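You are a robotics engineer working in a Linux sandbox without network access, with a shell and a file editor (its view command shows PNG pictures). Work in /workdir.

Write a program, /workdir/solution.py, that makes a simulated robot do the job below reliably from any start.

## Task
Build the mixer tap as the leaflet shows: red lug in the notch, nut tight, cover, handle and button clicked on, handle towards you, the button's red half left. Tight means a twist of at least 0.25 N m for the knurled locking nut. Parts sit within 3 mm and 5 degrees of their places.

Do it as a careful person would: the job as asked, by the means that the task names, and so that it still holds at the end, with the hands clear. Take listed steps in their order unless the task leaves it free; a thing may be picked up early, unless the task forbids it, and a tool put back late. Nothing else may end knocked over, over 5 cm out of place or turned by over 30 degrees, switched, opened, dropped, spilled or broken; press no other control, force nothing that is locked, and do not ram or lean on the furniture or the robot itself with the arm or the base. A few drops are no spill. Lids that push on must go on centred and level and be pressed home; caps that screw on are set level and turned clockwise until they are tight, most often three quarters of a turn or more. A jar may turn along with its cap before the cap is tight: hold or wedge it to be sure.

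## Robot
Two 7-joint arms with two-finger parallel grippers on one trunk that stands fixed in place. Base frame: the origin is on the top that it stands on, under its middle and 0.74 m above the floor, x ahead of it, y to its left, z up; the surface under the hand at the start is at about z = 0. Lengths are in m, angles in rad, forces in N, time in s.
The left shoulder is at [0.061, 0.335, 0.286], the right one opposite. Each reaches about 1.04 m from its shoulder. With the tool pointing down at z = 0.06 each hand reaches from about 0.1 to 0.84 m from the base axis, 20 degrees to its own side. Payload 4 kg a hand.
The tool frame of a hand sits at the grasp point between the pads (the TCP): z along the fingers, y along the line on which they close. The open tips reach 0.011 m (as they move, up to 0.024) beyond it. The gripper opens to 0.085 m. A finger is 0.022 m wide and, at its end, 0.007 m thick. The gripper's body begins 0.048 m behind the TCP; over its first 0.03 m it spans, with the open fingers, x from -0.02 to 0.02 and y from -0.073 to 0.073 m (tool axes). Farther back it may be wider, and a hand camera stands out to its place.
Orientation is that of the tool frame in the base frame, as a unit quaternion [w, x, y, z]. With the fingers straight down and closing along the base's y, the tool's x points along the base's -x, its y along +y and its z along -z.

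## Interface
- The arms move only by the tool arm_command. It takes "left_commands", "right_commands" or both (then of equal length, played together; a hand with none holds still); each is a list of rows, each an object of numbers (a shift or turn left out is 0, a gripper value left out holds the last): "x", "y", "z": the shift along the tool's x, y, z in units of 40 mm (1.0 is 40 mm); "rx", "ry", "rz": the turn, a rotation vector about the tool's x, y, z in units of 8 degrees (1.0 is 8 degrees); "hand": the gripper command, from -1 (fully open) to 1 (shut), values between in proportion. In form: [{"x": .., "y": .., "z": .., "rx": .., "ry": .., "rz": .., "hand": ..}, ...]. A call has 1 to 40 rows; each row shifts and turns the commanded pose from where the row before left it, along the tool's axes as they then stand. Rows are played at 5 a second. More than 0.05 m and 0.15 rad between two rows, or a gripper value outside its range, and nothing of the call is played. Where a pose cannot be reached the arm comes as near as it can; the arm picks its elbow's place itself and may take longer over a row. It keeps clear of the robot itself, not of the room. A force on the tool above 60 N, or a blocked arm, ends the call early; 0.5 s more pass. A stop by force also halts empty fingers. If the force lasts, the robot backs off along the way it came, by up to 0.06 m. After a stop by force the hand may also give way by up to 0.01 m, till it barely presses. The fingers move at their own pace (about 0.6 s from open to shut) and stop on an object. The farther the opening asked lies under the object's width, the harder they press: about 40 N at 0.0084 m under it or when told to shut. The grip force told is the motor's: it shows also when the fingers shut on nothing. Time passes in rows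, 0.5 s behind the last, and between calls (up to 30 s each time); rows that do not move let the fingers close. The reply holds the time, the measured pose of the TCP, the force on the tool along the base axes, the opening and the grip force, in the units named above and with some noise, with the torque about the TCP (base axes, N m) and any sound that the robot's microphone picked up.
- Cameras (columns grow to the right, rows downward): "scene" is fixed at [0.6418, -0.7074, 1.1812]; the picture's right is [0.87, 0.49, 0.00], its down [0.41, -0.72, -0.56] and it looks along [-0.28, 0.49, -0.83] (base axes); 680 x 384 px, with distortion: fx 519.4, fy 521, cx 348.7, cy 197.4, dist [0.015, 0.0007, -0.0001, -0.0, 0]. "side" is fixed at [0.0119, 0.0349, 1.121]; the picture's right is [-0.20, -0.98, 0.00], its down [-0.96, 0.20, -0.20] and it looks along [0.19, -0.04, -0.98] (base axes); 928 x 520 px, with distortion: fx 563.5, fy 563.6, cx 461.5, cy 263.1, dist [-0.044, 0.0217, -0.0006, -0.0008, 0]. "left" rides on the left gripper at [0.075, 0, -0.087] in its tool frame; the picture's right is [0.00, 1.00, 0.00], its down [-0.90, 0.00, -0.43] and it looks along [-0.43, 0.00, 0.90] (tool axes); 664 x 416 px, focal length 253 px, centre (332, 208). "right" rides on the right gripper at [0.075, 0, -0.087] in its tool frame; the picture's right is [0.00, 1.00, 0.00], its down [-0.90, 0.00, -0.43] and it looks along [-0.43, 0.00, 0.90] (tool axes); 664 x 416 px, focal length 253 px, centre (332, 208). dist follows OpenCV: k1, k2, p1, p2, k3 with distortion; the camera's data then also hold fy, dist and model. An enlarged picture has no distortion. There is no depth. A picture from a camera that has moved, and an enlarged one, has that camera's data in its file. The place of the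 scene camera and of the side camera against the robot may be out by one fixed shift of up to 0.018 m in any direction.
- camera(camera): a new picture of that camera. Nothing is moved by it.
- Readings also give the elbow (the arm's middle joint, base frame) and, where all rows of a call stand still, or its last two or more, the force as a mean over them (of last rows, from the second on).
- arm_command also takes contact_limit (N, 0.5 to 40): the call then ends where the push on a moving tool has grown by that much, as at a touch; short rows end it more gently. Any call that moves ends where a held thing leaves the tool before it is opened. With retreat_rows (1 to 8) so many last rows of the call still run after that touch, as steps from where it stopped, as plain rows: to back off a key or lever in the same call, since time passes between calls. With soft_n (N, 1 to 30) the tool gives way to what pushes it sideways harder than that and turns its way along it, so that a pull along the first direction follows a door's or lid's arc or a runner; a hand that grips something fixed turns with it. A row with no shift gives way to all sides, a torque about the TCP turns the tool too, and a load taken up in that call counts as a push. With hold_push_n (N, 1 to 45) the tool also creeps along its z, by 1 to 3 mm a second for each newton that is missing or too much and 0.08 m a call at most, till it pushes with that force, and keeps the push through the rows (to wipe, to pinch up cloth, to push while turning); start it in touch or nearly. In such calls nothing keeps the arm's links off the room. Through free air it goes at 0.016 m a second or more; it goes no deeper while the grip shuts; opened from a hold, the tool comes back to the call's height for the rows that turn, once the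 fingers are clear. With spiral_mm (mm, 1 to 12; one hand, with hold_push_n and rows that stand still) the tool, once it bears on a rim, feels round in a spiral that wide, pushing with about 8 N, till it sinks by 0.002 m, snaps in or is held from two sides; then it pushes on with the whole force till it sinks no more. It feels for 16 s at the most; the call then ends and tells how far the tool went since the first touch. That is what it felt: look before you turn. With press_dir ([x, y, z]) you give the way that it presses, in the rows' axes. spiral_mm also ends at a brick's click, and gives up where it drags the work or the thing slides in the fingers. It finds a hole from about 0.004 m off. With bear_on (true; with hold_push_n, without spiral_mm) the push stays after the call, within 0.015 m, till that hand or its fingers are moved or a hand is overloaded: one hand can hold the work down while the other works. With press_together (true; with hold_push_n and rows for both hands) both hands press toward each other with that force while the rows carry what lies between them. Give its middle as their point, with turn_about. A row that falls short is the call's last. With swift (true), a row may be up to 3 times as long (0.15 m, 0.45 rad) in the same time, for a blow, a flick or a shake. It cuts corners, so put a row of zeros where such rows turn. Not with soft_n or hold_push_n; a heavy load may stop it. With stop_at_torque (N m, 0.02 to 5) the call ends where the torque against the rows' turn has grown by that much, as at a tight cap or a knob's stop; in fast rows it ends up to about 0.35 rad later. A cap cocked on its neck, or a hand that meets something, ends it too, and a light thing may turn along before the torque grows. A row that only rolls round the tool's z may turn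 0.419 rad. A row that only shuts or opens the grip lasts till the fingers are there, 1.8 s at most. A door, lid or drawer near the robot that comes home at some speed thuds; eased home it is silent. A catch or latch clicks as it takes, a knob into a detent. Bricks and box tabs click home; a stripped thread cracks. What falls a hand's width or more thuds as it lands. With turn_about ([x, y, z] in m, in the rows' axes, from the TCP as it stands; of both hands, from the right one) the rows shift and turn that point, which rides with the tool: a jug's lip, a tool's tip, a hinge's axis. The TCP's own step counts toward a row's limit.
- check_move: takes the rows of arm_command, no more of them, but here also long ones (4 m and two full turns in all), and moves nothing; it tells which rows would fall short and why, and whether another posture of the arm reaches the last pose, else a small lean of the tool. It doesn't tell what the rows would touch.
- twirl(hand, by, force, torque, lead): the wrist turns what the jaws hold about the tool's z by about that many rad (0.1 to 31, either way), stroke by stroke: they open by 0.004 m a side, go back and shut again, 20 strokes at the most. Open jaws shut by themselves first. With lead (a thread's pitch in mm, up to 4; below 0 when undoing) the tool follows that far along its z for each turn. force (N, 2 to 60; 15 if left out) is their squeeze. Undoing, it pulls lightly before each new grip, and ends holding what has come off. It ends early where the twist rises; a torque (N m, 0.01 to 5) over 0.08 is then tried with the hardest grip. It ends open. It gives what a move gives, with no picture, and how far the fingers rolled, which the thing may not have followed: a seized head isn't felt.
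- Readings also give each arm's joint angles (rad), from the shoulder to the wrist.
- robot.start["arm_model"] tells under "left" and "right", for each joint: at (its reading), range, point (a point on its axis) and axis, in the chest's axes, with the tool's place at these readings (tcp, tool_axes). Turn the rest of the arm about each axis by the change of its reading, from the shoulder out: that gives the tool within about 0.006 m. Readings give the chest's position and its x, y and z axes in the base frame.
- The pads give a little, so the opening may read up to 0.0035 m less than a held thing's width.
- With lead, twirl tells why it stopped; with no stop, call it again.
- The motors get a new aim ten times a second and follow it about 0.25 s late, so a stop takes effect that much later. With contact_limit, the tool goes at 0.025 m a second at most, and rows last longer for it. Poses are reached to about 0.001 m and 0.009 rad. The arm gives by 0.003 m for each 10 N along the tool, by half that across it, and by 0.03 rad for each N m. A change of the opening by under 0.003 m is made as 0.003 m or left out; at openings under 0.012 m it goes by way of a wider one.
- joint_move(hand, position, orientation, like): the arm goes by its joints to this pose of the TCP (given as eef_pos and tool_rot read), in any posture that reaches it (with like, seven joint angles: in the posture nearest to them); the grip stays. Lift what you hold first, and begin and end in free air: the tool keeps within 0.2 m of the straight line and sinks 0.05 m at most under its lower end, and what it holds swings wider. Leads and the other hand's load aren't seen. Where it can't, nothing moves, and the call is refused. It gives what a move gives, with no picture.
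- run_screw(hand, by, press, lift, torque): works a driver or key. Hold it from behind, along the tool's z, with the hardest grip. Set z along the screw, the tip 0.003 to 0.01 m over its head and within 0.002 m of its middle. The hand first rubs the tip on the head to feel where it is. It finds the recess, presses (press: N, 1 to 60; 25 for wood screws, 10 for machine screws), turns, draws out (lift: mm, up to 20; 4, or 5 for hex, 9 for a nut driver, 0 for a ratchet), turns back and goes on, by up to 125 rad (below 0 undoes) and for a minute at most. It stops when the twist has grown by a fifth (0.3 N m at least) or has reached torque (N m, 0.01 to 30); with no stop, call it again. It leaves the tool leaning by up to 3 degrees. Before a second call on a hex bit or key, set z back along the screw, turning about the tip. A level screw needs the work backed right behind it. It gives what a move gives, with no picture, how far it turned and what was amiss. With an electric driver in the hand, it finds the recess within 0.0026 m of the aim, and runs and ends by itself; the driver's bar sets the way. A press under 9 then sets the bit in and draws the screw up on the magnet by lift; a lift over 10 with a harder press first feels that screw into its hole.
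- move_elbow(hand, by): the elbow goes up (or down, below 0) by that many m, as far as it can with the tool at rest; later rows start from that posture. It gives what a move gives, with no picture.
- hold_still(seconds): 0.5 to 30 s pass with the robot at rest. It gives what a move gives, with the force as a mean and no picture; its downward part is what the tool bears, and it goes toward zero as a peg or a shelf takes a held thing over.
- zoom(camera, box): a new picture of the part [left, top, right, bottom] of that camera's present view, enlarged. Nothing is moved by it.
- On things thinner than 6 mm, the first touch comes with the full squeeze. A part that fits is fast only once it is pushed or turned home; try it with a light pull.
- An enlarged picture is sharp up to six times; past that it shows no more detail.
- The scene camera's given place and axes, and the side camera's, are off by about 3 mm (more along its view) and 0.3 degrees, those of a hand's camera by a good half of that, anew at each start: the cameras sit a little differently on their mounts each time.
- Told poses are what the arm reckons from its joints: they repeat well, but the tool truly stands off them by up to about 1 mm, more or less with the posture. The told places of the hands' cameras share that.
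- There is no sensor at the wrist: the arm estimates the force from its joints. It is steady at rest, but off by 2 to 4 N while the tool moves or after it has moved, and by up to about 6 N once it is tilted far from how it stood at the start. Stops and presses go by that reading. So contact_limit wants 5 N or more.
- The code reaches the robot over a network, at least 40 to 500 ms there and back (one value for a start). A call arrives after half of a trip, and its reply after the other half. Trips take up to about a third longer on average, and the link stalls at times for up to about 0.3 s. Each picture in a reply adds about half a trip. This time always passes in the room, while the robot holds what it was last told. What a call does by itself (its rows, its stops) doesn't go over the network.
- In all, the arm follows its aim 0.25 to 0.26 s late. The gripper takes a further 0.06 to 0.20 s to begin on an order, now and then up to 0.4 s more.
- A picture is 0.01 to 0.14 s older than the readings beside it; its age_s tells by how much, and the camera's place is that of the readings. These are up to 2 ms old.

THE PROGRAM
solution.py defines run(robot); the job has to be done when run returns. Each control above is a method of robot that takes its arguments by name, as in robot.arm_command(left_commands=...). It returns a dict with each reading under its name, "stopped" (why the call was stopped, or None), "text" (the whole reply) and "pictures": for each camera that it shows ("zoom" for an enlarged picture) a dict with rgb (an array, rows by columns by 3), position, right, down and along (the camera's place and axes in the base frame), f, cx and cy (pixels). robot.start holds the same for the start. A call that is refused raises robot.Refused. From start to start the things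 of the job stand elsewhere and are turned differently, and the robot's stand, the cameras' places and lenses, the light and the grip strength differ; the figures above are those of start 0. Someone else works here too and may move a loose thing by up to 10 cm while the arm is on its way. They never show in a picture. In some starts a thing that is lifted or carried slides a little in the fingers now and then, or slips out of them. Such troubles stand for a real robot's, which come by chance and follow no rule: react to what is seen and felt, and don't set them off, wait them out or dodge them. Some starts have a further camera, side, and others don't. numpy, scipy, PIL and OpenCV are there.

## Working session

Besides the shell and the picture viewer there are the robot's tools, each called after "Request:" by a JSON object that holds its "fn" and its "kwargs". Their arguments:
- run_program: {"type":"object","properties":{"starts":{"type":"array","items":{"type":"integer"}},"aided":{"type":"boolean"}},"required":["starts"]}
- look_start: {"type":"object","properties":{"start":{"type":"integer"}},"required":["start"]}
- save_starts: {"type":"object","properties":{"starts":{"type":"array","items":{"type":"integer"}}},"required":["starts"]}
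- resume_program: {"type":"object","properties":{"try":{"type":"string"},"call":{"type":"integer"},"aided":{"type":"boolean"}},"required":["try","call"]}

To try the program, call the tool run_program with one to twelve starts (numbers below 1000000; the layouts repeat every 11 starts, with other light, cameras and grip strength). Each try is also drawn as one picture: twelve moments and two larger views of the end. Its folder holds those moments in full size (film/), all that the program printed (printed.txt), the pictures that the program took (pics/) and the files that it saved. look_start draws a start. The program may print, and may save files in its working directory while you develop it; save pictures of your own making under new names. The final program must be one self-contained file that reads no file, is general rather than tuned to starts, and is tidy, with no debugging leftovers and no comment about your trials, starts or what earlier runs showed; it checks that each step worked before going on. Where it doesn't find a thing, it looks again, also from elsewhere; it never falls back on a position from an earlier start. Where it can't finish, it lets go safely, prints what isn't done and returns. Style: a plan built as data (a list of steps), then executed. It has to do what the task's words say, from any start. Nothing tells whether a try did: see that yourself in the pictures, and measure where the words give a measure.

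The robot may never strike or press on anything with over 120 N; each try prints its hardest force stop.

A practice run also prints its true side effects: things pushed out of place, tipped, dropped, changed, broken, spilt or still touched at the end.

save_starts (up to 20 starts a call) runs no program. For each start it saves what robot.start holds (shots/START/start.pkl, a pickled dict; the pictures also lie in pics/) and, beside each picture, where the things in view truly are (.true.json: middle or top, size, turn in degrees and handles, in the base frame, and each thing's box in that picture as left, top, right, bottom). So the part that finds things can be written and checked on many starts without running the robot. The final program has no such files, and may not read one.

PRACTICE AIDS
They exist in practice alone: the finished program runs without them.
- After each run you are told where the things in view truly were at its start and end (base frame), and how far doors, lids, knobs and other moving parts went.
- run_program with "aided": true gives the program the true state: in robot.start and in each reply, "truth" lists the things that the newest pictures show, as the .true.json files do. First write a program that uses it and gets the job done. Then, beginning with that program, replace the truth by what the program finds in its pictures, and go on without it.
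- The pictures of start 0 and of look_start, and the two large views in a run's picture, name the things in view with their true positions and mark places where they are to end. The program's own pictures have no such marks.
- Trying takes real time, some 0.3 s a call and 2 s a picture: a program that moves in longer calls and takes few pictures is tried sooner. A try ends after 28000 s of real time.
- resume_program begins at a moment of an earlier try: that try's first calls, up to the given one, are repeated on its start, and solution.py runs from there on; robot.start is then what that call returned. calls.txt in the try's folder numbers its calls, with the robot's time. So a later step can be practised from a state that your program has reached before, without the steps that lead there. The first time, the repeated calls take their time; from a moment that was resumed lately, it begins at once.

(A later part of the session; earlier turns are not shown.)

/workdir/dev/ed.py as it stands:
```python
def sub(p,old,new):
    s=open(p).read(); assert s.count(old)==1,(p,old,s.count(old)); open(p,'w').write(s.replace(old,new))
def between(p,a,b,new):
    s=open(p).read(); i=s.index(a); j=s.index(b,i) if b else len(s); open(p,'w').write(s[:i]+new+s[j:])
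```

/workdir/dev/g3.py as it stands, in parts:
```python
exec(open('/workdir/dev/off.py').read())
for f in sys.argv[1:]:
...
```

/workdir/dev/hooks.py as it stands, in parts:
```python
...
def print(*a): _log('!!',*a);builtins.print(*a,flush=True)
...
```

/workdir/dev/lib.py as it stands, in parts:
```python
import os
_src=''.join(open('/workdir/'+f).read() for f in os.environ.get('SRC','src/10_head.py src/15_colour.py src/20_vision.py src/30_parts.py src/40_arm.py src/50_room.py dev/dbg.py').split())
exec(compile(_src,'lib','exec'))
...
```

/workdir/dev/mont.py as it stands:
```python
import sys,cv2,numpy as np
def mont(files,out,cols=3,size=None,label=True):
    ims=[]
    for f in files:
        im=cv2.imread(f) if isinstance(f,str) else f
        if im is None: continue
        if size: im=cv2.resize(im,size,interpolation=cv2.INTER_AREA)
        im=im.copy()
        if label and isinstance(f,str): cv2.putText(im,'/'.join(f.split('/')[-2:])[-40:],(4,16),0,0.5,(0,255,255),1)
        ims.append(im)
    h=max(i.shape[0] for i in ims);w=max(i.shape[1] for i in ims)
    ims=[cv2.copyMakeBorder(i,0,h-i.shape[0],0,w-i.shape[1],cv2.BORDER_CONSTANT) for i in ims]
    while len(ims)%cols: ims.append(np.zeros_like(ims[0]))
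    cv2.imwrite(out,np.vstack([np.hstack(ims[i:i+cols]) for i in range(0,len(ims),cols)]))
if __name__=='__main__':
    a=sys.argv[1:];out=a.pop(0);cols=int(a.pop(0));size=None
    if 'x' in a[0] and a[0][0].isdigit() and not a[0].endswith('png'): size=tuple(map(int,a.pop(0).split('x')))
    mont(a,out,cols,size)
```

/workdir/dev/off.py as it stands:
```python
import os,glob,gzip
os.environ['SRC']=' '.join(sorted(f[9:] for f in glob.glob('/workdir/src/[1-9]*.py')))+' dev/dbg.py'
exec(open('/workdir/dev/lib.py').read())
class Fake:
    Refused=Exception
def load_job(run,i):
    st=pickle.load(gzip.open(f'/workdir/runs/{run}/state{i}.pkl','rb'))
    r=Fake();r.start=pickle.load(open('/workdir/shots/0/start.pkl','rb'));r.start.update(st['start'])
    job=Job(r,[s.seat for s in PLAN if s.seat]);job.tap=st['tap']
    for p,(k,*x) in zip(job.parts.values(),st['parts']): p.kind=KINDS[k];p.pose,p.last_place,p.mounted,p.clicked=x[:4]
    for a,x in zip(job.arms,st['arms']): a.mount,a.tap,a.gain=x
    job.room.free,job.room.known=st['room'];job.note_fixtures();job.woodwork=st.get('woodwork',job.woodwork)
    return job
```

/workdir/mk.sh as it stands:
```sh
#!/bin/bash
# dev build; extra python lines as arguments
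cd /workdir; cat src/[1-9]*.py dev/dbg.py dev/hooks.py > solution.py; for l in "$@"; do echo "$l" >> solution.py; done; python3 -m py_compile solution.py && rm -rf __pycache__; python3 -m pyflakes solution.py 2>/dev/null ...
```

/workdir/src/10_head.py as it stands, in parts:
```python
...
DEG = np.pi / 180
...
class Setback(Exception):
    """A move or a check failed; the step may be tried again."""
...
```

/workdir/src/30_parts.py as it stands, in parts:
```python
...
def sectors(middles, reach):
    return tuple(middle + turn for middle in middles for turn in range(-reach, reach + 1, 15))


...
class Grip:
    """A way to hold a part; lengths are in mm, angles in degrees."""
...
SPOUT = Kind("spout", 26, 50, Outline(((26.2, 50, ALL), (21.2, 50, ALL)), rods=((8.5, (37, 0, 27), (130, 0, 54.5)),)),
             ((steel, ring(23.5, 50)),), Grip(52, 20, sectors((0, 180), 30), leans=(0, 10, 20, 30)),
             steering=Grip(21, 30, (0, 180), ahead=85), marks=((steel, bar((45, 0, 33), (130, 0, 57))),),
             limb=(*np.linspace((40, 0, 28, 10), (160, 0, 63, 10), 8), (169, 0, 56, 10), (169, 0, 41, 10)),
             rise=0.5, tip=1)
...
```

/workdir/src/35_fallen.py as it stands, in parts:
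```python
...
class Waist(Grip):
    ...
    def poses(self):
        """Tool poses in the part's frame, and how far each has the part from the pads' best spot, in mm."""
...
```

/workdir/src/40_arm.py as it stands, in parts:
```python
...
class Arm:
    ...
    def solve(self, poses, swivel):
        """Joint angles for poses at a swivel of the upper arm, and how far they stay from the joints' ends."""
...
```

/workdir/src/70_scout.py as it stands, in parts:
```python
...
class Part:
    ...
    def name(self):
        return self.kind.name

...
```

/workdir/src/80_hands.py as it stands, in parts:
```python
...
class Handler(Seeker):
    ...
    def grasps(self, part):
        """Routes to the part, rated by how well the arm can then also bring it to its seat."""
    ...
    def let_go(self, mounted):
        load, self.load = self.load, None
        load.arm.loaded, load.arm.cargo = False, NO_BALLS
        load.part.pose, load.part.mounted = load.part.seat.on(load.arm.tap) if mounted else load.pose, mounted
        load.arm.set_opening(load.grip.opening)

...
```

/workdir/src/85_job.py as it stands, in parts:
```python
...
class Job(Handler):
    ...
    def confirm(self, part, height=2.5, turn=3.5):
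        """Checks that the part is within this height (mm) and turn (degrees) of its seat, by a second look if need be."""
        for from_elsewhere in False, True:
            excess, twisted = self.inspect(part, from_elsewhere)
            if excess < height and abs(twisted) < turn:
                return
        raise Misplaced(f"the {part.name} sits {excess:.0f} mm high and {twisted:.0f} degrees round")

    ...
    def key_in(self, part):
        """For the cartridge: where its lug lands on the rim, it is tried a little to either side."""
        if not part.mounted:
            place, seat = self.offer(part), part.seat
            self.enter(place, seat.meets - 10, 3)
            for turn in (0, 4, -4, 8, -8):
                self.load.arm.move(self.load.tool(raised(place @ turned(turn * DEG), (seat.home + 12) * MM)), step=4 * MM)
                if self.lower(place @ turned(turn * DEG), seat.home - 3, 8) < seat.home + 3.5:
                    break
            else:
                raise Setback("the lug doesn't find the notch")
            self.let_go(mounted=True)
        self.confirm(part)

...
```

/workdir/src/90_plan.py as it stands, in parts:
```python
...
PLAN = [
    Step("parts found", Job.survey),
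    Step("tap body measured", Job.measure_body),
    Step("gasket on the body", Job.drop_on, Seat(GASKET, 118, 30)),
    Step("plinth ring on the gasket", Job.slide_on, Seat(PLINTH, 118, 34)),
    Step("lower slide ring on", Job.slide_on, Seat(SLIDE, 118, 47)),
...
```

View /workdir/my/m.png

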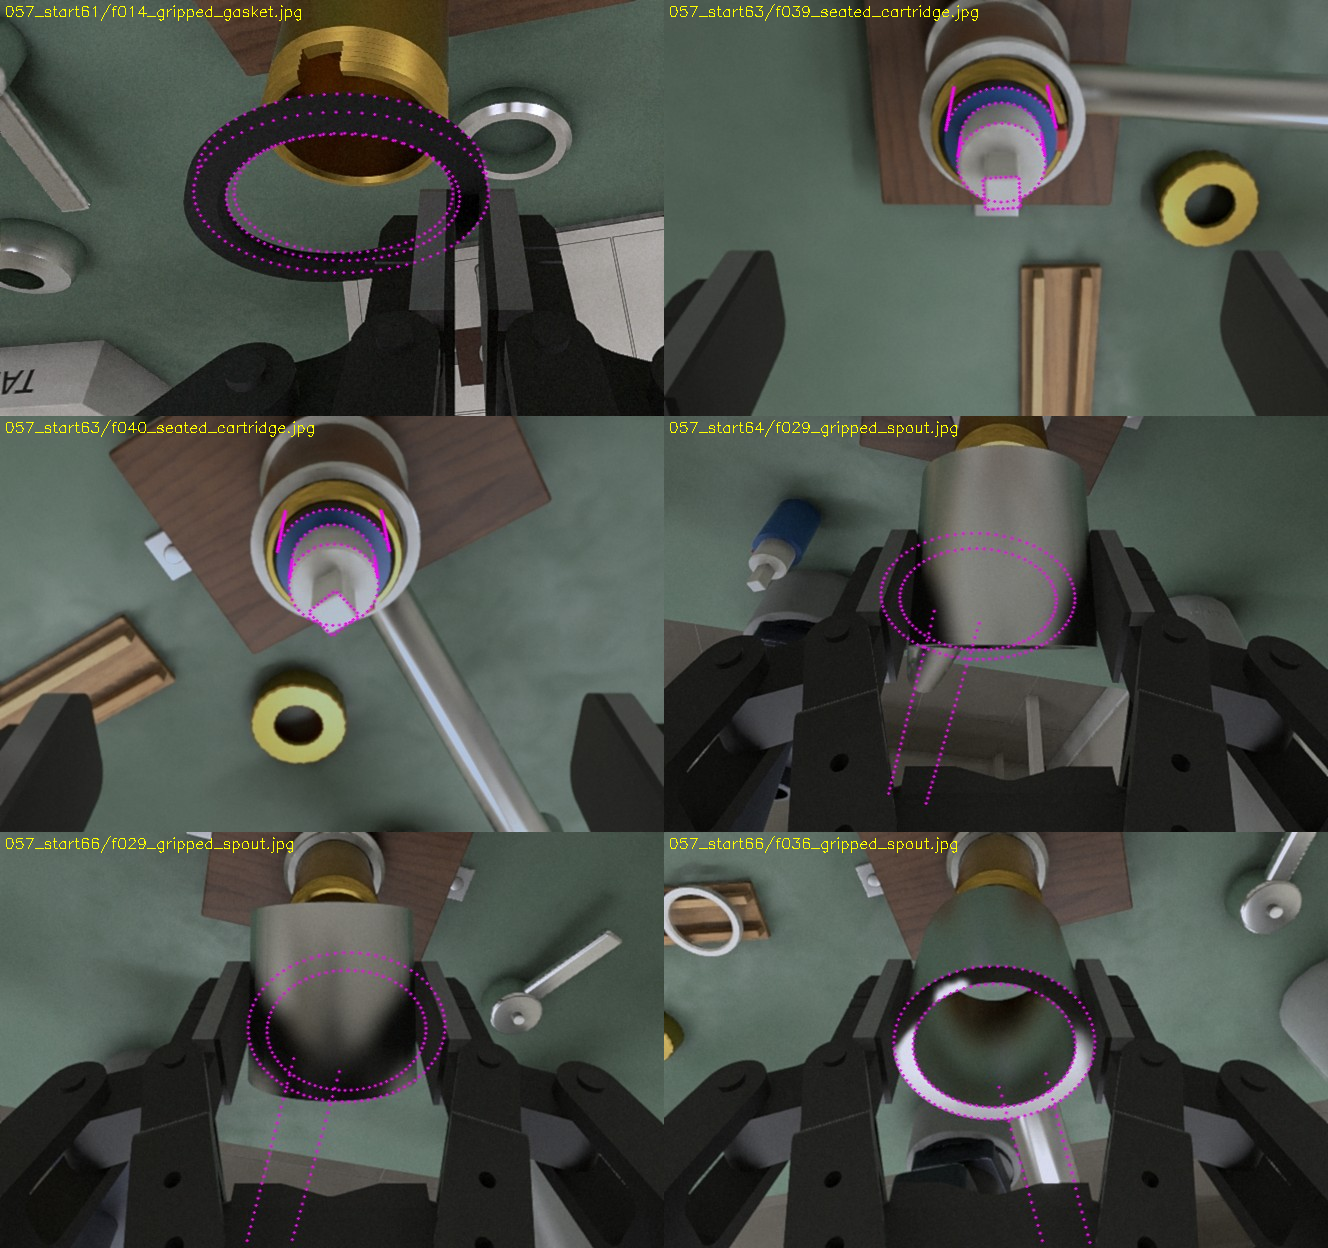

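```bash
cd /workdir && sed -n '/f028_still_spout/,/f032/p' runs/057_start66/log.txt | cut -c1-190;  sed -n '/f035_still_spout/,/f036/p' runs/057_start66/log.txt | cut -c1-190; sed -n '/f028_still_spout/,/f030/p' runs/057_start64/log.txt | cut -c1-190; grep -c "spout isn't clear\|spout has turned" runs/0[2-5]*/log.txt | grep -v ":0"; grep -h "gripped_spout" runs/0[3-5]*/log.txt | awk '{print $NF}' | sort -n | tr '\n' ' '
```

```text
    f028_still_spout q 0.92 d [-0.2  0.1 -0.7]
   #155 t233 l arm_c9 {'contact_limit': 6} p[ 127.4 -167.4   44.8] F[ 0.4  0.4 -1. ] w68.0 
   #156 t234 l arm_c1 [0.06] p[ 127.5 -167.5   45. ] F[ 0.6  0.6 -0.9] w51.9 
   #157 t236 l arm_c5  p[ 127.9 -167.9   80.2] F[ 0.8 -0.3 -3.7] w51.9 
   #159 t240 l arm_c18  p[254.8 -99.4 175.1] F[-1.3  0.3 -2.9] w51.9 
  carried, tcp z 0.176 yaw 15 lean 0
   #160 t241 l arm_c1  p[254.4 -99.5 175.1] F[-1.5  0.4 -3. ] w51.9 
    f029_gripped_spout q 0.16 xyz [ 258.48 -101.28  130.19] head 179.8 z [-1.9 -0.5] | d [ 3.8 -2.2 -4.3] 1.7deg
!! spout on: the spout isn't clear to see in the fingers
   #163 t246 l arm_c16  p[254.4 -99.5 175.1] F[-1.4  0.5 -3. ] w51.9 
  carried, tcp z 0.176 yaw 15 lean 0
   #164 t246 l arm_c1  p[254.4 -99.5 175.1] F[-1.5  0.3 -2.9] w51.9 
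    f030_gripped_spout q 0.18 xyz [ 263.78 -102.16  138.28] head 179.8 z [-0.8 -0.2] | d [ 9.1 -3.1  3.8] 0.6deg
!! spout on: the spout isn't clear to see in the fingers
  set down at tilt 0 from 0
   #167 t252 l arm_c16  p[374.1  52.  127.5] F[-0.8 -0.7 -2.5] w51.9 
  carried, tcp z 0.128 yaw 15 lean 0
   #168 t253 l arm_c3  p[374.1  51.5  65.4] F[ 0.2 -0.2 -1.8] w51.9 
   #169 t256 l arm_c14 {'contact_limit': 6} p[375.1  51.6  46.9] F[ 0.   0.7 -0.2] w51.9 stopped in row 11 (left hand): TOUCH
   #170 t257 l arm_c1 [-0.6] p[375.1  51.6  46.9] F[ 0.2  0.7 -0.5] w68.4 
   #171 t259 l arm_c5  p[374.6  51.6  97. ] F[-0.3  1.  -1. ] w68.4 
   #172 t262 l arm_c8  p[375.   52.5 289.8] F[ 0.5  0.7 -2.2] w68.4 
   #174 t264 l joint0  p[374.7  50.9 289.9] F[ 0.5 -1.  -1.8] w68.4 
  take left cost 0.20 yaw -0 lean 0 swivel 0.00
   #176 t265 l arm_c1 [-0.6] p[374.7  50.7 290. ] F[ 0.6 -1.  -1.7] w68.4 
   #177 t267 l arm_c6  p[374.8  51.5 110.6] F[-0.1  0.1 -0.2] w68.4 
    f031_lying_spout q 0.34 xyz [371.48  54.07   0.63] head 179.8 z [-1.2  0.5] | d [-3.2  3.1  0.6] 1.3deg
    f032_lying_spout q 0.78 xyz [379.83  54.55   5.06] head 179.9 z [-12.1  -0.1] | d [5.1 3.6 0.2] 0.9deg
    f035_still_spout q 0.85 d [-0.4  0.5 -0.4]
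   #188 t278 l arm_c9 {'contact_limit': 6} p[371.8  54.8  45. ] F[ 0.4 -0.7  0.3] w68.4 
   #189 t280 l arm_c1 [0.06] p[371.7  54.7  45.4] F[ 0.4 -0.2  1.4] w51.9 
   #190 t281 l arm_c5  p[371.4  54.6  79.8] F[ 1.2  0.5 -4.3] w51.9 
   #192 t286 l arm_c17  p[254.  -99.2 175.3] F[ 0.7  1.4 -4. ] w51.9 
  carried, tcp z 0.176 yaw -15 lean 0
   #193 t286 l arm_c1  p[254.1 -99.2 175. ] F[ 1.4  1.  -4. ] w51.9 
    f036_gripped_spout q 0.60 xyz [252.77 -97.79 133.16] head 180.0 z [ 0.4 -0.2] | d [-1.1  1.7 -0.8] 0.3deg
    f028_still_spout q 0.90 d [ 0.1 -0.4 -0.4]
   #160 t244 l arm_c9 {'contact_limit': 6} p[ 204.5 -209.4   47. ] F[-0.2  0.6  1.2] w68.0 
   #161 t245 l arm_c1 [0.06] p[ 204.4 -209.6   48.4] F[-0.1  0.9  1.5] w52.0 
   #162 t247 l arm_c5  p[ 204.6 -209.7   83.1] F[-0.5  1.  -3.4] w52.0 
   #163 t251 r joint0  p[ 144.6 -476.9  370.3] F[ 0.   0.1 -0.7] w68.8 
   #165 t260 l arm_c40  p[ 249.4 -119.   178.5] F[-0.7  0.1 -3. ] w52.0 
   #166 t262 l arm_c8  p[261.3 -98.2 179.2] F[ 1.1  1.7 -1.7] w52.0 
  carried, tcp z 0.178 yaw 15 lean 10
   #167 t263 l arm_c1  p[261.7 -98.3 179.4] F[ 1.   1.7 -1.5] w52.0 
    f029_gripped_spout q 0.14 xyz [257.69 -92.19 126.96] head 179.6 z [-0.8 -0.1] | d [-0.2  6.8 -9.2] 0.7deg
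!! spout on: the spout isn't clear to see in the fingers
   #170 t268 l arm_c16  p[262.4 -97.5 178.5] F[ 0.9  1.3 -1.1] w52.0 
  carried, tcp z 0.178 yaw 15 lean 10
   #171 t269 l arm_c1  p[262.4 -97.5 178.5] F[ 0.7  1.3 -1.2] w52.0 
    f030_gripped_spout q 0.16 xyz [257.84 -91.1  125.21] head 179.6 z [-3.2 -0.7] | d [ -0.8   7.  -10.1] 3.2deg
runs/057_start64/log.txt:2
runs/057_start66/log.txt:2
0.0deg 0.1deg 0.1deg 0.1deg 0.1deg 0.1deg 0.1deg 0.2deg 0.2deg 0.2deg 0.2deg 0.2deg 0.2deg 0.2deg 0.2deg 0.3deg 0.3deg 0.3deg 0.3deg 0.3deg 0.4deg 0.4deg 0.5deg 0.5deg 0.5deg 0.6deg 0.6deg 0.6deg 0.6deg 0.6deg 0.6deg 0.6deg 0.7deg 0.7deg 0.7deg 0.7deg 0.8deg 0.8deg 0.8deg 0.9deg 0.9deg 0.9deg 1.0deg 1.0deg 1.0deg 1.0deg 1.0deg 1.0deg 1.2deg 1.2deg 1.4deg 1.7deg 2.2deg 2.5deg 2.9deg 3.2deg 3.5deg 6.1deg 7.8deg 8.2deg 10.6deg 
```

```bash
cd /workdir && python3 - <<'E'
import sys;sys.path.insert(0,'dev')
from ed import *
sub('src/85_job.py',"""                raise Setback("the lug doesn't find the notch")
            self.let_go(mounted=True)
        self.confirm(part)""","""                raise Setback("the lug doesn't find the notch")
            self.let_go(mounted=True)
        self.confirm(part, turn=20)""")
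E
cat > dev/s1.py <<'E'
exec(open('/workdir/dev/off.py').read())
RUNS=['057_start66','046_start56','046_start57']+[f'057_start{n}' for n in range(58,66)]
for G in (SPOUT.grip,Grip(52,37,sectors((90,270),15),leans=(0,10,20))):
  print(G.tips)
  for run in RUNS:
    job=load_job(run,6);part=job.parts[PLAN[6].seat];part.kind=replace(part.kind,grip=G)
    rs=sorted(job.grasps(part),key=lambda r:r.cost)
    print('  ',run,len(rs),[(r.arm.name[0],round(r.cost,1),round(np.arccos(-(np.linalg.solve(part.pose,r.poses[2]))[2,2])/DEG)) for r in rs[:3]])
E
python3 dev/s1.py
```

```text
20
   057_start66 42 [('l', np.float64(0.4), 0), ('l', np.float64(0.4), 0), ('l', np.float64(0.4), 0)]
   046_start56 44 [('r', np.float64(1.1), 0), ('r', np.float64(1.5), 0), ('l', np.float64(1.7), 0)]
   046_start57 28 [('l', np.float64(0.9), 0), ('l', np.float64(0.9), 0), ('l', np.float64(0.9), 0)]
   057_start58 43 [('l', np.float64(0.4), 0), ('l', np.float64(0.4), 0), ('l', np.float64(0.4), 0)]
   057_start59 48 [('l', np.float64(0.5), 0), ('l', np.float64(0.5), 0), ('l', np.float64(0.5), 0)]
   057_start60 24 [('l', np.float64(1.8), 10), ('l', np.float64(2.0), 10), ('l', np.float64(2.3), 20)]
   057_start61 29 [('l', np.float64(1.0), 10), ('l', np.float64(1.0), 10), ('l', np.float64(1.2), 10)]
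   057_start62 24 [('r', np.float64(0.9), 10), ('r', np.float64(1.0), 10), ('r', np.float64(1.0), 10)]
   057_start63 32 [('l', np.float64(0.9), 0), ('l', np.float64(1.2), 0), ('l', np.float64(1.3), 10)]
   057_start64 27 [('l', np.float64(1.5), 10), ('l', np.float64(1.5), 10), ('l', np.float64(1.9), 0)]
   057_start65 4 [('r', np.float64(1.5), 10), ('r', np.float64(3.2), 10), ('r', np.float64(3.3), 20)]
37
   057_start66 37 [('l', np.float64(0.3), 0), ('l', np.float64(0.3), 0), ('l', np.float64(0.5), 0)]
   046_start56 44 [('l', np.float64(1.0), 0), ('l', np.float64(1.0), 0), ('l', np.float64(1.0), 0)]
   046_start57 18 [('l', np.float64(1.1), 0), ('l', np.float64(1.2), 0), ('l', np.float64(1.4), 10)]
   057_start58 34 [('l', np.float64(0.3), 0), ('l', np.float64(0.6), 0), ('l', np.float64(0.8), 10)]
   057_start59 46 [('l', np.float64(0.4), 0), ('l', np.float64(0.6), 0), ('l', np.float64(0.6), 0)]
   057_start60 7 [('l', np.float64(1.8), 10), ('l', np.float64(2.0), 10), ('l', np.float64(2.5), 20)]
   057_start61 12 [('l', np.float64(0.8), 10), ('l', np.float64(1.3), 10), ('l', np.float64(1.5), 10)]
   057_start62 17 [('r', np.float64(1.1), 10), ('r', np.float64(1.3), 20), ('r', np.float64(1.5), 20)]
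   057_start63 4 [('l', np.float64(2.3), 20), ('l', np.float64(2.5), 20), ('l', np.float64(3.2), 10)]
   057_start64 18 [('l', np.float64(1.9), 0), ('l', np.float64(2.2), 0), ('l', np.float64(2.6), 10)]
   057_start65 20 [('r', np.float64(0.4), 0), ('r', np.float64(0.5), 0), ('r', np.float64(0.6), 0)]
```

```bash
cd /workdir && python3 - <<'E'
import sys;sys.path.insert(0,'dev')
from ed import *
sub('src/30_parts.py',"Grip(52, 20, sectors((0, 180), 30), leans=(0, 10, 20, 30)),","Grip(52, 37, sectors((90, 270), 15), leans=(0, 10, 20)),")
E
./mk.sh
```

```text
(no output)
```

Request:
{"fn": "run_program", "kwargs": {"starts": [67,68,69,70,71,72,73,74,75]}}

```text
start 67: the program ran to its end; ended at 702 s after 353 calls; force stops 0; side effects: none; picture: runs/058_start67/film.png
truly, at the start (base frame, m): base gasket middle [0.168, 0.331, 0.016], turned -85.0 degrees; plinth ring middle [0.076, 0.202, 0.007], turned -134.0 degrees; slide ring middle [0.175, 0.245, 0.016], turned -85.0 degrees; swivel spout middle [0.372, -0.063, 0.025], turned -178.0 degrees; slide ring middle [0.183, 0.16, 0.016], turned -85.0 degrees; valve cartridge middle [0.252, 0.268, 0.036], turned -156.0 degrees; knurled locking nut middle [0.305, 0.116, 0.008], turned -144.0 degrees; dome cover middle [0.296, -0.397, 0.012], turned -138.0 degrees; tap handle middle [0.18, -0.289, 0.017], turned 110.0 degrees; hot and cold button middle [0.416, -0.338, 0.006], turned -84.0 degrees; mixer tap leaflet middle [0.543, -0.056, 0.133], turned -98.0 degrees; tap carton middle [0.58, 0.42, 0.035], turned -86.0 degrees
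truly, at the end (base frame, m): base gasket middle [0.204, -0.05, 0.032], turned -17.0 degrees; plinth ring middle [0.205, -0.05, 0.041], turned 47.0 degrees; slide ring middle [0.205, -0.05, 0.049], turned 15.0 degrees; swivel spout middle [0.127, -0.051, 0.086], turned -90.0 degrees; slide ring middle [0.204, -0.05, 0.105], turned -78.0 degrees; valve cartridge middle [0.203, -0.05, 0.116], turned -91.0 degrees; knurled locking nut middle [0.205, -0.05, 0.115], turned 164.0 degrees; dome cover middle [0.205, -0.05, 0.12], turned -61.0 degrees; tap handle middle [0.17, -0.051, 0.153], turned -88.0 degrees; hot and cold button middle [0.205, -0.05, 0.164], turned -90.0 degrees; mixer tap leaflet middle [0.543, -0.056, 0.133], turned -98.0 degrees; ring rest middle [0.174, 0.246, 0.007], turned -84.0 degrees; prop block middle [0.175, -0.373, 0.017], turned -90.0 degrees
The tap is built.

start 68: the program ran to its end; ended at 772 s after 425 calls; force stops 0; side effects: none; picture: runs/058_start68/film.png
truly, at the start (base frame, m): base gasket middle [0.237, 0.341, 0.016], turned -94.0 degrees; plinth ring middle [0.321, 0.293, 0.007], turned -143.0 degrees; slide ring middle [0.231, 0.255, 0.016], turned -94.0 degrees; swivel spout middle [0.105, -0.189, 0.025], turned -102.0 degrees; slide ring middle [0.224, 0.17, 0.016], turned -94.0 degrees; valve cartridge middle [0.136, -0.012, 0.036], turned -70.0 degrees; knurled locking nut middle [0.013, 0.151, 0.008], turned -5.0 degrees; dome cover middle [0.329, -0.289, 0.012], turned 167.0 degrees; tap handle middle [0.337, -0.177, 0.017], turned 97.0 degrees; hot and cold button middle [0.4, -0.307, 0.006], turned 163.0 degrees; mixer tap leaflet middle [0.518, 0.094, 0.133], turned -85.0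 degrees; ring rest middle [0.231, 0.255, 0.007], turned -94.0 degrees; tap carton middle [0.63, 0.47, 0.035], turned -86.0 degrees
truly, at the end (base frame, m): base gasket middle [0.255, 0.0, 0.032], turned -57.0 degrees; plinth ring middle [0.255, 0.0, 0.041], turned -97.0 degrees; slide ring middle [0.254, 0.0, 0.105], turned 71.0 degrees; swivel spout middle [0.177, 0.001, 0.087], turned -90.0 degrees; slide ring middle [0.255, 0.0, 0.049], turned -136.0 degrees; valve cartridge middle [0.253, 0.001, 0.116], turned -90.0 degrees; knurled locking nut middle [0.255, 0.0, 0.115], turned -43.0 degrees; dome cover middle [0.255, 0.0, 0.12], turned 136.0 degrees; tap handle middle [0.22, 0.001, 0.153], turned -91.0 degrees; hot and cold button middle [0.255, 0.001, 0.164], turned -90.0 degrees; mixer tap leaflet middle [0.518, 0.094, 0.133], turned -85.0 degrees; ring rest middle [0.231, 0.256, 0.007], turned -94.0 degrees; prop block middle [0.225, -0.323, 0.017], turned -90.0 degrees
The tap is built.

start 69: the program ran to its end; ended at 2022 s after 719 calls; force stops 0; side effects: none; picture: runs/058_start69/film.png
truly, at the start (base frame, m): base gasket middle [0.138, 0.23, 0.016], turned -74.0 degrees; plinth ring middle [0.397, 0.176, 0.007], turned -11.0 degrees; slide ring middle [0.163, 0.148, 0.016], turned -74.0 degrees; swivel spout middle [0.17, -0.101, 0.036], turned 37.0 degrees; slide ring middle [0.187, 0.065, 0.016], turned -74.0 degrees; valve cartridge middle [0.366, -0.124, 0.036], turned 90.0 degrees; knurled locking nut middle [0.433, 0.277, 0.008], turned 148.0 degrees; dome cover middle [0.416, -0.37, 0.012], turned -163.0 degrees; tap handle middle [0.293, -0.286, 0.017], turned -90.0 degrees; hot and cold button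 middle [0.393, -0.281, 0.006], turned 3.0 degrees; mixer tap leaflet middle [0.572, -0.181, 0.133], turned -91.0 degrees; tap carton middle [0.63, 0.37, 0.035], turned -86.0 degrees
truly, at the end (base frame, m): base gasket middle [0.255, -0.1, 0.032], turned -49.0 degrees; plinth ring middle [0.255, -0.1, 0.041], turned -5.0 degrees; slide ring middle [0.255, -0.101, 0.104], turned -66.0 degrees; swivel spout middle [0.178, -0.11, 0.087], turned -83.0 degrees; slide ring middle [0.256, -0.1, 0.049], turned -82.0 degrees; valve cartridge middle [0.253, -0.099, 0.116], turned -90.0 degrees; knurled locking nut middle [0.255, -0.1, 0.115], turned 131.0 degrees; dome cover middle [0.255, -0.1, 0.12], turned -135.0 degrees; tap handle middle [0.265, -0.38, 0.015], turned -160.0 degrees; hot and cold button middle [0.393, -0.281, 0.006], turned 3.0 degrees; prop block middle [0.225, -0.423, 0.017], turned -90.0 degrees
handle clicked on, towards the robot: the part slipped out of the fingers
handle clicked on, towards the robot: not found: handle
Not done: handle clicked on, towards the robot; button clicked on, red half left

start 70: the program ran to its end; ended at 611 s after 372 calls; force stops 0; side effects: none; picture: runs/058_start70/film.png
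truly, at the start (base frame, m): base gasket middle [0.201, 0.278, 0.016], turned -93.0 degrees; plinth ring middle [-0.029, 0.094, 0.007], turned -91.0 degrees; slide ring middle [0.195, 0.192, 0.016], turned -93.0 degrees; swivel spout middle [0.263, -0.058, 0.037], turned -156.0 degrees; slide ring middle [0.19, 0.106, 0.016], turned -93.0 degrees; valve cartridge middle [0.248, 0.391, 0.036], turned 154.0 degrees; knurled locking nut middle [0.403, 0.224, 0.008], turned 101.0 degrees; dome cover middle [0.354, -0.421, 0.012], turned 2.0 degrees; tap handle middle [0.21, -0.241, 0.017], turned 87.0 degrees; hot and cold button middle [0.285, -0.325, 0.006], turned -10.0 degrees; mixer tap leaflet middle [0.51, -0.047, 0.133], turned -86.0 degrees; tap carton middle [0.58, 0.42, 0.035], turned -86.0 degrees; ring rest middle [0.195, 0.192, 0.007], turned -93.0 degrees
truly, at the end (base frame, m): base gasket middle [0.205, -0.05, 0.032], turned 12.0 degrees; plinth ring middle [0.205, -0.05, 0.041], turned -129.0 degrees; slide ring middle [0.206, -0.05, 0.049], turned -76.0 degrees; swivel spout middle [0.127, -0.05, 0.086], turned -90.0 degrees; slide ring middle [0.204, -0.05, 0.105], turned -123.0 degrees; valve cartridge middle [0.204, -0.05, 0.116], turned -90.0 degrees; knurled locking nut middle [0.205, -0.05, 0.115], turned 55.0 degrees; dome cover middle [0.205, -0.05, 0.12], turned 46.0 degrees; tap handle middle [0.171, -0.05, 0.153], turned -90.0 degrees; hot and cold button middle [0.206, -0.05, 0.164], turned -90.0 degrees; mixer tap leaflet middle [0.51, -0.047, 0.133], turned -86.0 degrees; prop block middle [0.175, -0.373, 0.017], turned -90.0 degrees; ring rest middle [0.196, 0.193, 0.007], turned -93.0 degrees
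The tap is built.

start 71: the program ran to its end; ended at 1231 s after 622 calls; force stops 0; side effects: none; picture: runs/058_start71/film.png
truly, at the start (base frame, m): base gasket middle [0.225, 0.331, 0.016], turned -90.0 degrees; plinth ring middle [0.122, 0.163, 0.007], turned -150.0 degrees; slide ring middle [0.225, 0.245, 0.016], turned -90.0 degrees; swivel spout middle [0.088, -0.219, 0.025], turned -104.0 degrees; slide ring middle [0.225, 0.159, 0.016], turned -90.0 degrees; valve cartridge middle [0.473, 0.393, 0.036], turned 137.0 degrees; knurled locking nut middle [0.322, 0.16, 0.008], turned -77.0 degrees; dome cover middle [0.316, -0.38, 0.012], turned -51.0 degrees; tap handle middle [0.37, -0.1, 0.017], turned -78.0 degrees; hot and cold button middle [0.351, -0.183, 0.006], turned -51.0 degrees; mixer tap leaflet middle [0.564, 0.075, 0.133], turned -86.0 degrees; tap carton middle [0.63, 0.47, 0.035], turned -86.0 degrees
truly, at the end (base frame, m): base gasket middle [0.255, 0.001, 0.032], turned -56.0 degrees; plinth ring middle [0.255, 0.0, 0.041], turned -153.0 degrees; slide ring middle [0.254, 0.0, 0.105], turned -74.0 degrees; swivel spout middle [0.177, -0.001, 0.086], turned -90.0 degrees; slide ring middle [0.255, 0.0, 0.049], turned -133.0 degrees; valve cartridge middle [0.254, 0.001, 0.116], turned -90.0 degrees; knurled locking nut middle [0.255, 0.0, 0.115], turned -69.0 degrees; dome cover middle [0.255, 0.0, 0.12], turned -29.0 degrees; tap handle middle [0.221, 0.001, 0.153], turned -91.0 degrees; hot and cold button middle [0.256, 0.001, 0.164], turned -90.0 degrees; mixer tap leaflet middle [0.564, 0.075, 0.133], turned -86.0 degrees; ring rest middle [0.224, 0.245, 0.007], turned -89.0 degrees;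 prop block middle [0.225, -0.323, 0.017], turned -90.0 degrees
cartridge in, its red lug in the notch: the part slipped out of the fingers
cartridge in, its red lug in the notch: the part slipped out of the fingers
handle clicked on, towards the robot: the part slipped out of the fingers
The tap is built.

start 72: the program ran to its end; ended at 783 s after 405 calls; force stops 0; side effects: none; picture: runs/058_start72/film.png
truly, at the start (base frame, m): base gasket middle [0.169, 0.175, 0.016], turned -112.0 degrees; plinth ring middle [0.399, -0.036, 0.007], turned 57.0 degrees; slide ring middle [0.137, 0.095, 0.016], turned -112.0 degrees; swivel spout middle [0.177, -0.188, 0.036], turned 171.0 degrees; slide ring middle [0.105, 0.015, 0.016], turned -112.0 degrees; valve cartridge middle [0.025, 0.22, 0.036], turned 59.0 degrees; knurled locking nut middle [0.364, 0.298, 0.008], turned -145.0 degrees; dome cover middle [0.434, -0.34, 0.012], turned 90.0 degrees; tap handle middle [0.317, -0.245, 0.017], turned 87.0 degrees; hot and cold button middle [0.366, -0.141, 0.006], turned 46.0 degrees; mixer tap leaflet middle [0.588, 0.049, 0.133], turned -87.0 degrees; tap carton middle [0.63, 0.42, 0.035], turned -86.0 degrees
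truly, at the end (base frame, m): base gasket middle [0.255, -0.049, 0.032], turned 165.0 degrees; plinth ring middle [0.255, -0.05, 0.041], turned 92.0 degrees; slide ring middle [0.255, -0.05, 0.049], turned -119.0 degrees; swivel spout middle [0.177, -0.047, 0.087], turned -92.0 degrees; slide ring middle [0.254, -0.049, 0.104], turned 87.0 degrees; valve cartridge middle [0.253, -0.05, 0.116], turned -89.0 degrees; knurled locking nut middle [0.255, -0.05, 0.115], turned 146.0 degrees; dome cover middle [0.255, -0.05, 0.12], turned -164.0 degrees; tap handle middle [0.22, -0.051, 0.153], turned -89.0 degrees; hot and cold button middle [0.255, -0.05, 0.164], turned -90.0 degrees; ring rest middle [0.137, 0.094, 0.007], turned -113.0 degrees; prop block middle [0.225, -0.373, 0.017], turned -90.0 degrees; mixer tap leaflet middle [0.588, 0.049, 0.133], turned -87.0 degrees
plinth ring on the gasket: the part slipped out of the fingers
The tap is built.

start 73: the program ran to its end; ended at 682 s after 357 calls; force stops 0; side effects: none; picture: runs/058_start73/film.png
truly, at the start (base frame, m): base gasket middle [0.404, 0.308, 0.016], turned -118.0 degrees; plinth ring middle [0.132, 0.243, 0.007], turned 76.0 degrees; slide ring middle [0.364, 0.232, 0.016], turned -118.0 degrees; swivel spout middle [-0.072, 0.119, 0.025], turned -33.0 degrees; slide ring middle [0.324, 0.156, 0.016], turned -118.0 degrees; valve cartridge middle [0.446, 0.14, 0.036], turned 169.0 degrees; knurled locking nut middle [0.329, 0.354, 0.008], turned -90.0 degrees; dome cover middle [0.071, -0.191, 0.012], turned -142.0 degrees; tap handle middle [0.238, -0.029, 0.017], turned 165.0 degrees; hot and cold button middle [0.098, -0.09, 0.006], turned 118.0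 degrees; mixer tap leaflet middle [0.424, -0.089, 0.133], turned -136.0 degrees; ring rest middle [0.364, 0.232, 0.007], turned -118.0 degrees
truly, at the end (base frame, m): base gasket middle [0.181, 0.102, 0.032], turned 149.0 degrees; plinth ring middle [0.181, 0.102, 0.041], turned 42.0 degrees; slide ring middle [0.18, 0.103, 0.105], turned -118.0 degrees; swivel spout middle [0.125, 0.157, 0.086], turned -135.0 degrees; slide ring middle [0.181, 0.103, 0.049], turned -120.0 degrees; valve cartridge middle [0.179, 0.104, 0.116], turned -135.0 degrees; knurled locking nut middle [0.18, 0.102, 0.115], turned -150.0 degrees; dome cover middle [0.18, 0.102, 0.12], turned -7.0 degrees; tap handle middle [0.156, 0.127, 0.153], turned -135.0 degrees; hot and cold button middle [0.18, 0.103, 0.164], turned -135.0 degrees; ring rest middle [0.363, 0.234, 0.007], turned -120.0 degrees; mixer tap leaflet middle [0.424, -0.089, 0.133], turned -136.0 degrees; hose carton middle [0.12, -0.502, 0.025], turned -140.0 degrees; prop block middle [-0.069, -0.105, 0.017], turned -135.0 degrees
The tap is built.

start 74: the program ran to its end; ended at 917 s after 543 calls; force stops 0; side effects: none; picture: runs/058_start74/film.png
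truly, at the start (base frame, m): base gasket middle [0.214, 0.234, 0.016], turned -91.0 degrees; plinth ring middle [0.412, 0.079, 0.007], turned 0.0 degrees; slide ring middle [0.213, 0.148, 0.016], turned -91.0 degrees; swivel spout middle [0.082, -0.157, 0.025], turned -178.0 degrees; slide ring middle [0.212, 0.062, 0.016], turned -91.0 degrees; valve cartridge middle [0.294, 0.062, 0.036], turned 72.0 degrees; knurled locking nut middle [0.147, -0.017, 0.008], turned 103.0 degrees; dome cover middle [0.278, -0.322, 0.012], turned -118.0 degrees; tap handle middle [0.344, -0.195, 0.017], turned -155.0 degrees; hot and cold button middle [0.417, -0.357, 0.006], turned -107.0 degrees; mixer tap leaflet middle [0.588, -0.048, 0.133], turned -82.0 degrees; ring rest middle [0.213, 0.148, 0.007], turned -91.0 degrees; tap carton middle [0.63, 0.37, 0.035], turned -86.0 degrees
truly, at the end (base frame, m): base gasket middle [0.255, -0.101, 0.032], turned 176.0 degrees; plinth ring middle [0.255, -0.101, 0.041], turned -29.0 degrees; slide ring middle [0.254, -0.1, 0.105], turned 102.0 degrees; swivel spout middle [0.177, -0.098, 0.086], turned -92.0 degrees; slide ring middle [0.255, -0.1, 0.049], turned -167.0 degrees; valve cartridge middle [0.253, -0.099, 0.116], turned -91.0 degrees; knurled locking nut middle [0.255, -0.1, 0.115], turned 114.0 degrees; dome cover middle [0.255, -0.1, 0.12], turned -73.0 degrees; tap handle middle [0.221, -0.099, 0.153], turned -91.0 degrees; hot and cold button middle [0.255, -0.099, 0.164], turned -90.0 degrees; ring rest middle [0.213, 0.147, 0.007], turned -91.0 degrees; mixer tap leaflet middle [0.588, -0.048, 0.133], turned -82.0 degrees; prop block middle [0.225, -0.423, 0.017], turned -90.0 degrees
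gasket on the body: the gasket sits 81 mm high and 0 degrees round
gasket on the body: the gasket isn't to be seen on the tap
The tap is built.

start 75: the program ran to its end; ended at 798 s after 384 calls; force stops 0; side effects: none; picture: runs/058_start75/film.png
truly, at the start (base frame, m): base gasket middle [0.17, 0.272, 0.016], turned -77.0 degrees; plinth ring middle [0.114, -0.091, 0.007], turned -124.0 degrees; slide ring middle [0.189, 0.188, 0.016], turned -77.0 degrees; swivel spout middle [0.222, -0.285, 0.025], turned 15.0 degrees; slide ring middle [0.208, 0.104, 0.016], turned -77.0 degrees; valve cartridge middle [0.107, 0.022, 0.036], turned -150.0 degrees; knurled locking nut middle [0.317, 0.183, 0.008], turned 71.0 degrees; dome cover middle [0.411, -0.333, 0.012], turned -119.0 degrees; tap handle middle [0.312, -0.291, 0.017], turned 2.0 degrees; hot and cold button middle [0.367, -0.241, 0.006], turned -15.0 degrees; mixer tap leaflet middle [0.503, -0.03, 0.133], turned -87.0 degrees; ring rest middle [0.189, 0.188, 0.007], turned -77.0 degrees; tap carton middle [0.63, 0.37, 0.035], turned -86.0 degrees
truly, at the end (base frame, m): base gasket middle [0.256, -0.1, 0.032], turned -40.0 degrees; plinth ring middle [0.255, -0.1, 0.041], turned -136.0 degrees; slide ring middle [0.256, -0.1, 0.05], turned -148.0 degrees; swivel spout middle [0.177, -0.099, 0.086], turned -91.0 degrees; slide ring middle [0.254, -0.1, 0.105], turned -144.0 degrees; valve cartridge middle [0.254, -0.1, 0.116], turned -90.0 degrees; knurled locking nut middle [0.255, -0.1, 0.115], turned 85.0 degrees; dome cover middle [0.255, -0.1, 0.12], turned -104.0 degrees; tap handle middle [0.221, -0.099, 0.153], turned -91.0 degrees; hot and cold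 button middle [0.255, -0.1, 0.164], turned -90.0 degrees; mixer tap leaflet middle [0.503, -0.03, 0.133], turned -87.0 degrees; ring rest middle [0.188, 0.187, 0.007], turned -76.0 degrees; prop block middle [0.225, -0.423, 0.017], turned -90.0 degrees
The tap is built.
```

```bash
cd /workdir; grep -v "^   #\|^  take" runs/058_start69/log.txt | sed -n "/=== 10 /,\$p" | cut -c1-150 | head -60; sed -n '/=== 12 /,/slipped/p' runs/058_start69/log.txt | tail -6 | cut -c1-250
```

```text
=== 10 spout towards the robot (call 259, t 597, real 346)
    f046_swivelled_spout q 0.61 xyz [254.59 -98.17  51.7 ] head -178.4 z [0. 0.] | d [-0.4  0.7  0. ] 1.5deg
  inspect spout 0.0 mm 1.5 deg
=== 11 dome cover clicked on (call 261, t 600, real 348)
    f047_lying_dome q 0.97 xyz [ 415.31 -370.38    0.06] head 0.0 z [-0.  0.] | d [ 1.   1.7 -0. ] 0.0deg
    f048_still_dome q 0.97 d [ 0.3  0.  -0.1]
  carried, tcp z 0.191 yaw -105 lean 0
    f049_gripped_dome q 0.83 xyz [253.6  -99.05 153.77] head 29.9 z [0.2 1.2] | d [-0.9  0.9  1.8] 1.2deg
    f050_gripped_dome q 0.82 xyz [254.37 -99.87 140.56] head 30.3 z [0. 0.] | d [0.2 0.4 0.5] 0.1deg
  lower to 106.0 -> 109.2
    f051_seated_dome q 0.87 xyz [255.1  -99.49 108.87] head -179.9 z [-0.2 -0. ] | d [0.5 0.6 0.6] 0.2deg
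  inspect dome cover 0.6 mm 0.0 deg
    f052_seated_dome q 0.85 xyz [ 254.71 -100.01  108.07] head -179.9 z [-0.1  0.1] | d [ 0.1  0.1 -0.2] 0.1deg
  inspect dome cover -0.2 mm 0.0 deg
=== 12 handle clicked on, towards the robot (call 298, t 663, real 380)
    f053_lying_handle q 0.90 xyz [ 327.21 -285.07    0.18] head -179.7 z [-0.  0.] | d [-0.   1.4  0.1] 0.3deg
    f054_still_handle q 0.70 d [0.4 0.  0.3]
!! handle clicked on, towards the robot: the part slipped out of the fingers
  odd spots [[286.0, -378.0], [220.0, -166.0]]
    f055_tumbled_handle q 0.34 spot [ 286. -378.    0.] xyz [ 300. -372.   28.] tilt 164 66s
  examine False 
    f056_tumbled_handle q 0.26 spot [ 220. -166.    0.] xyz [ 217. -152.   21.] tilt 92 34s
  examine False 
  odd spots [[293.0, -380.0], [236.0, -383.0]]
    f057_tumbled_handle q 0.16 spot [ 236. -383.    0.] xyz [ 213. -411.   91.] tilt 109 35s
  examine False 
  odd spots [[296.0, -383.0], [235.0, -383.0]]
  odd spots [[292.0, -381.0], [206.0, -160.0]]
  odd spots [[290.0, -376.0], [215.0, -169.0]]
  odd spots [[289.0, -375.0], [203.0, -105.0]]
    f058_tumbled_handle q 0.22 spot [ 203. -105.    0.] xyz [220. -66.  42.] tilt 113 37s
  examine False 
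  odd spots [[203.0, -141.0], [143.0, -192.0]]
  examine False 
    f059_tumbled_handle q 0.22 spot [ 143. -192.    0.] xyz [ 163. -201.   63.] tilt 139 35s
  examine False 
  odd spots [[296.0, -387.0], [242.0, -382.0]]
  odd spots [[295.0, -385.0], [120.0, -185.0]]
    f060_tumbled_handle q 0.13 spot [ 120. -185.    0.] xyz [ 136. -163.   59.] tilt 162 46s
  examine False 
  odd spots [[254.0, 528.0], [202.0, -56.0]]
    f061_tumbled_handle q 0.24 spot [254. 528.   0.] xyz [238. 538.  64.] tilt 170 38s
  examine False 
    f062_tumbled_handle q 0.15 spot [202. -56.   0.] xyz [220. -45.  76.] tilt 122 35s
  examine False 
  odd spots [[150.0, -90.0], [-62.0, -22.0]]
    f063_tumbled_handle q 0.19 spot [150. -90.   0.] xyz [ 168. -104.   47.] tilt 146 32s
  examine False 
    CHECK left hand would fall short: row 2, 3, 4 (row 2: the arm would meet the robot's body; short by 0.056 m and 0.0 rad; another posture of the ar
    CHECK right hand would fall short: row 2, 3, 4 (row 2: the arm would meet the robot's body; short by 0.054 m and 0.0 rad; another posture of the a
  examine False 
  odd spots [[290.0, -378.0], [233.0, -384.0]]
  odd spots [[84.0, -201.0], [202.0, -80.0]]
    f064_tumbled_handle q 0.13 spot [  84. -201.    0.] xyz [  74. -222.   39.] tilt 134 38s
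  examine False 
    f065_tumbled_handle q 0.23 spot [202. -80.   0.] xyz [ 182. -105.   34.] tilt 93 39s
  examine False 
  odd spots [[314.0, -112.0], [466.0, -249.0]]
    f066_tumbled_handle q 0.28 spot [ 314. -112.    0.] xyz [ 338. -129.   53.] tilt 92 30s
  examine False 
    f054_still_handle q 0.70 d [0.4 0.  0.3]
   #309 t686 l arm_c8 {'contact_limit': 6} p[ 327.3 -284.8   25.5] F[ 1.2 -2.3  1.5] w55.9 
   #310 t687 l arm_c1 [0.34] p[ 327.2 -284.9   26.3] F[ 1.7 -1.5  0.2] w39.9 
   #311 t689 l arm_c5  p[ 327.4 -284.7   61.1] F[-1.  -0.5 -2.5] w39.9 
   #313 t692 l arm_c17  p[ 316.8 -255.8  130.2] F[ 0.1 -1.8 -1.1] w28.1 stopped in row 5 (left hand): the held thing left the tool; the commanded pose is now the measured one
!! handle clicked on, towards the robot: the part slipped out of the fingers
```

```bash
cd /workdir && python3 dev/mont.py my/m.png 1 runs/058_start69/f055*.jpg runs/058_start69/f057*.jpg
```

```text
(no output)
```

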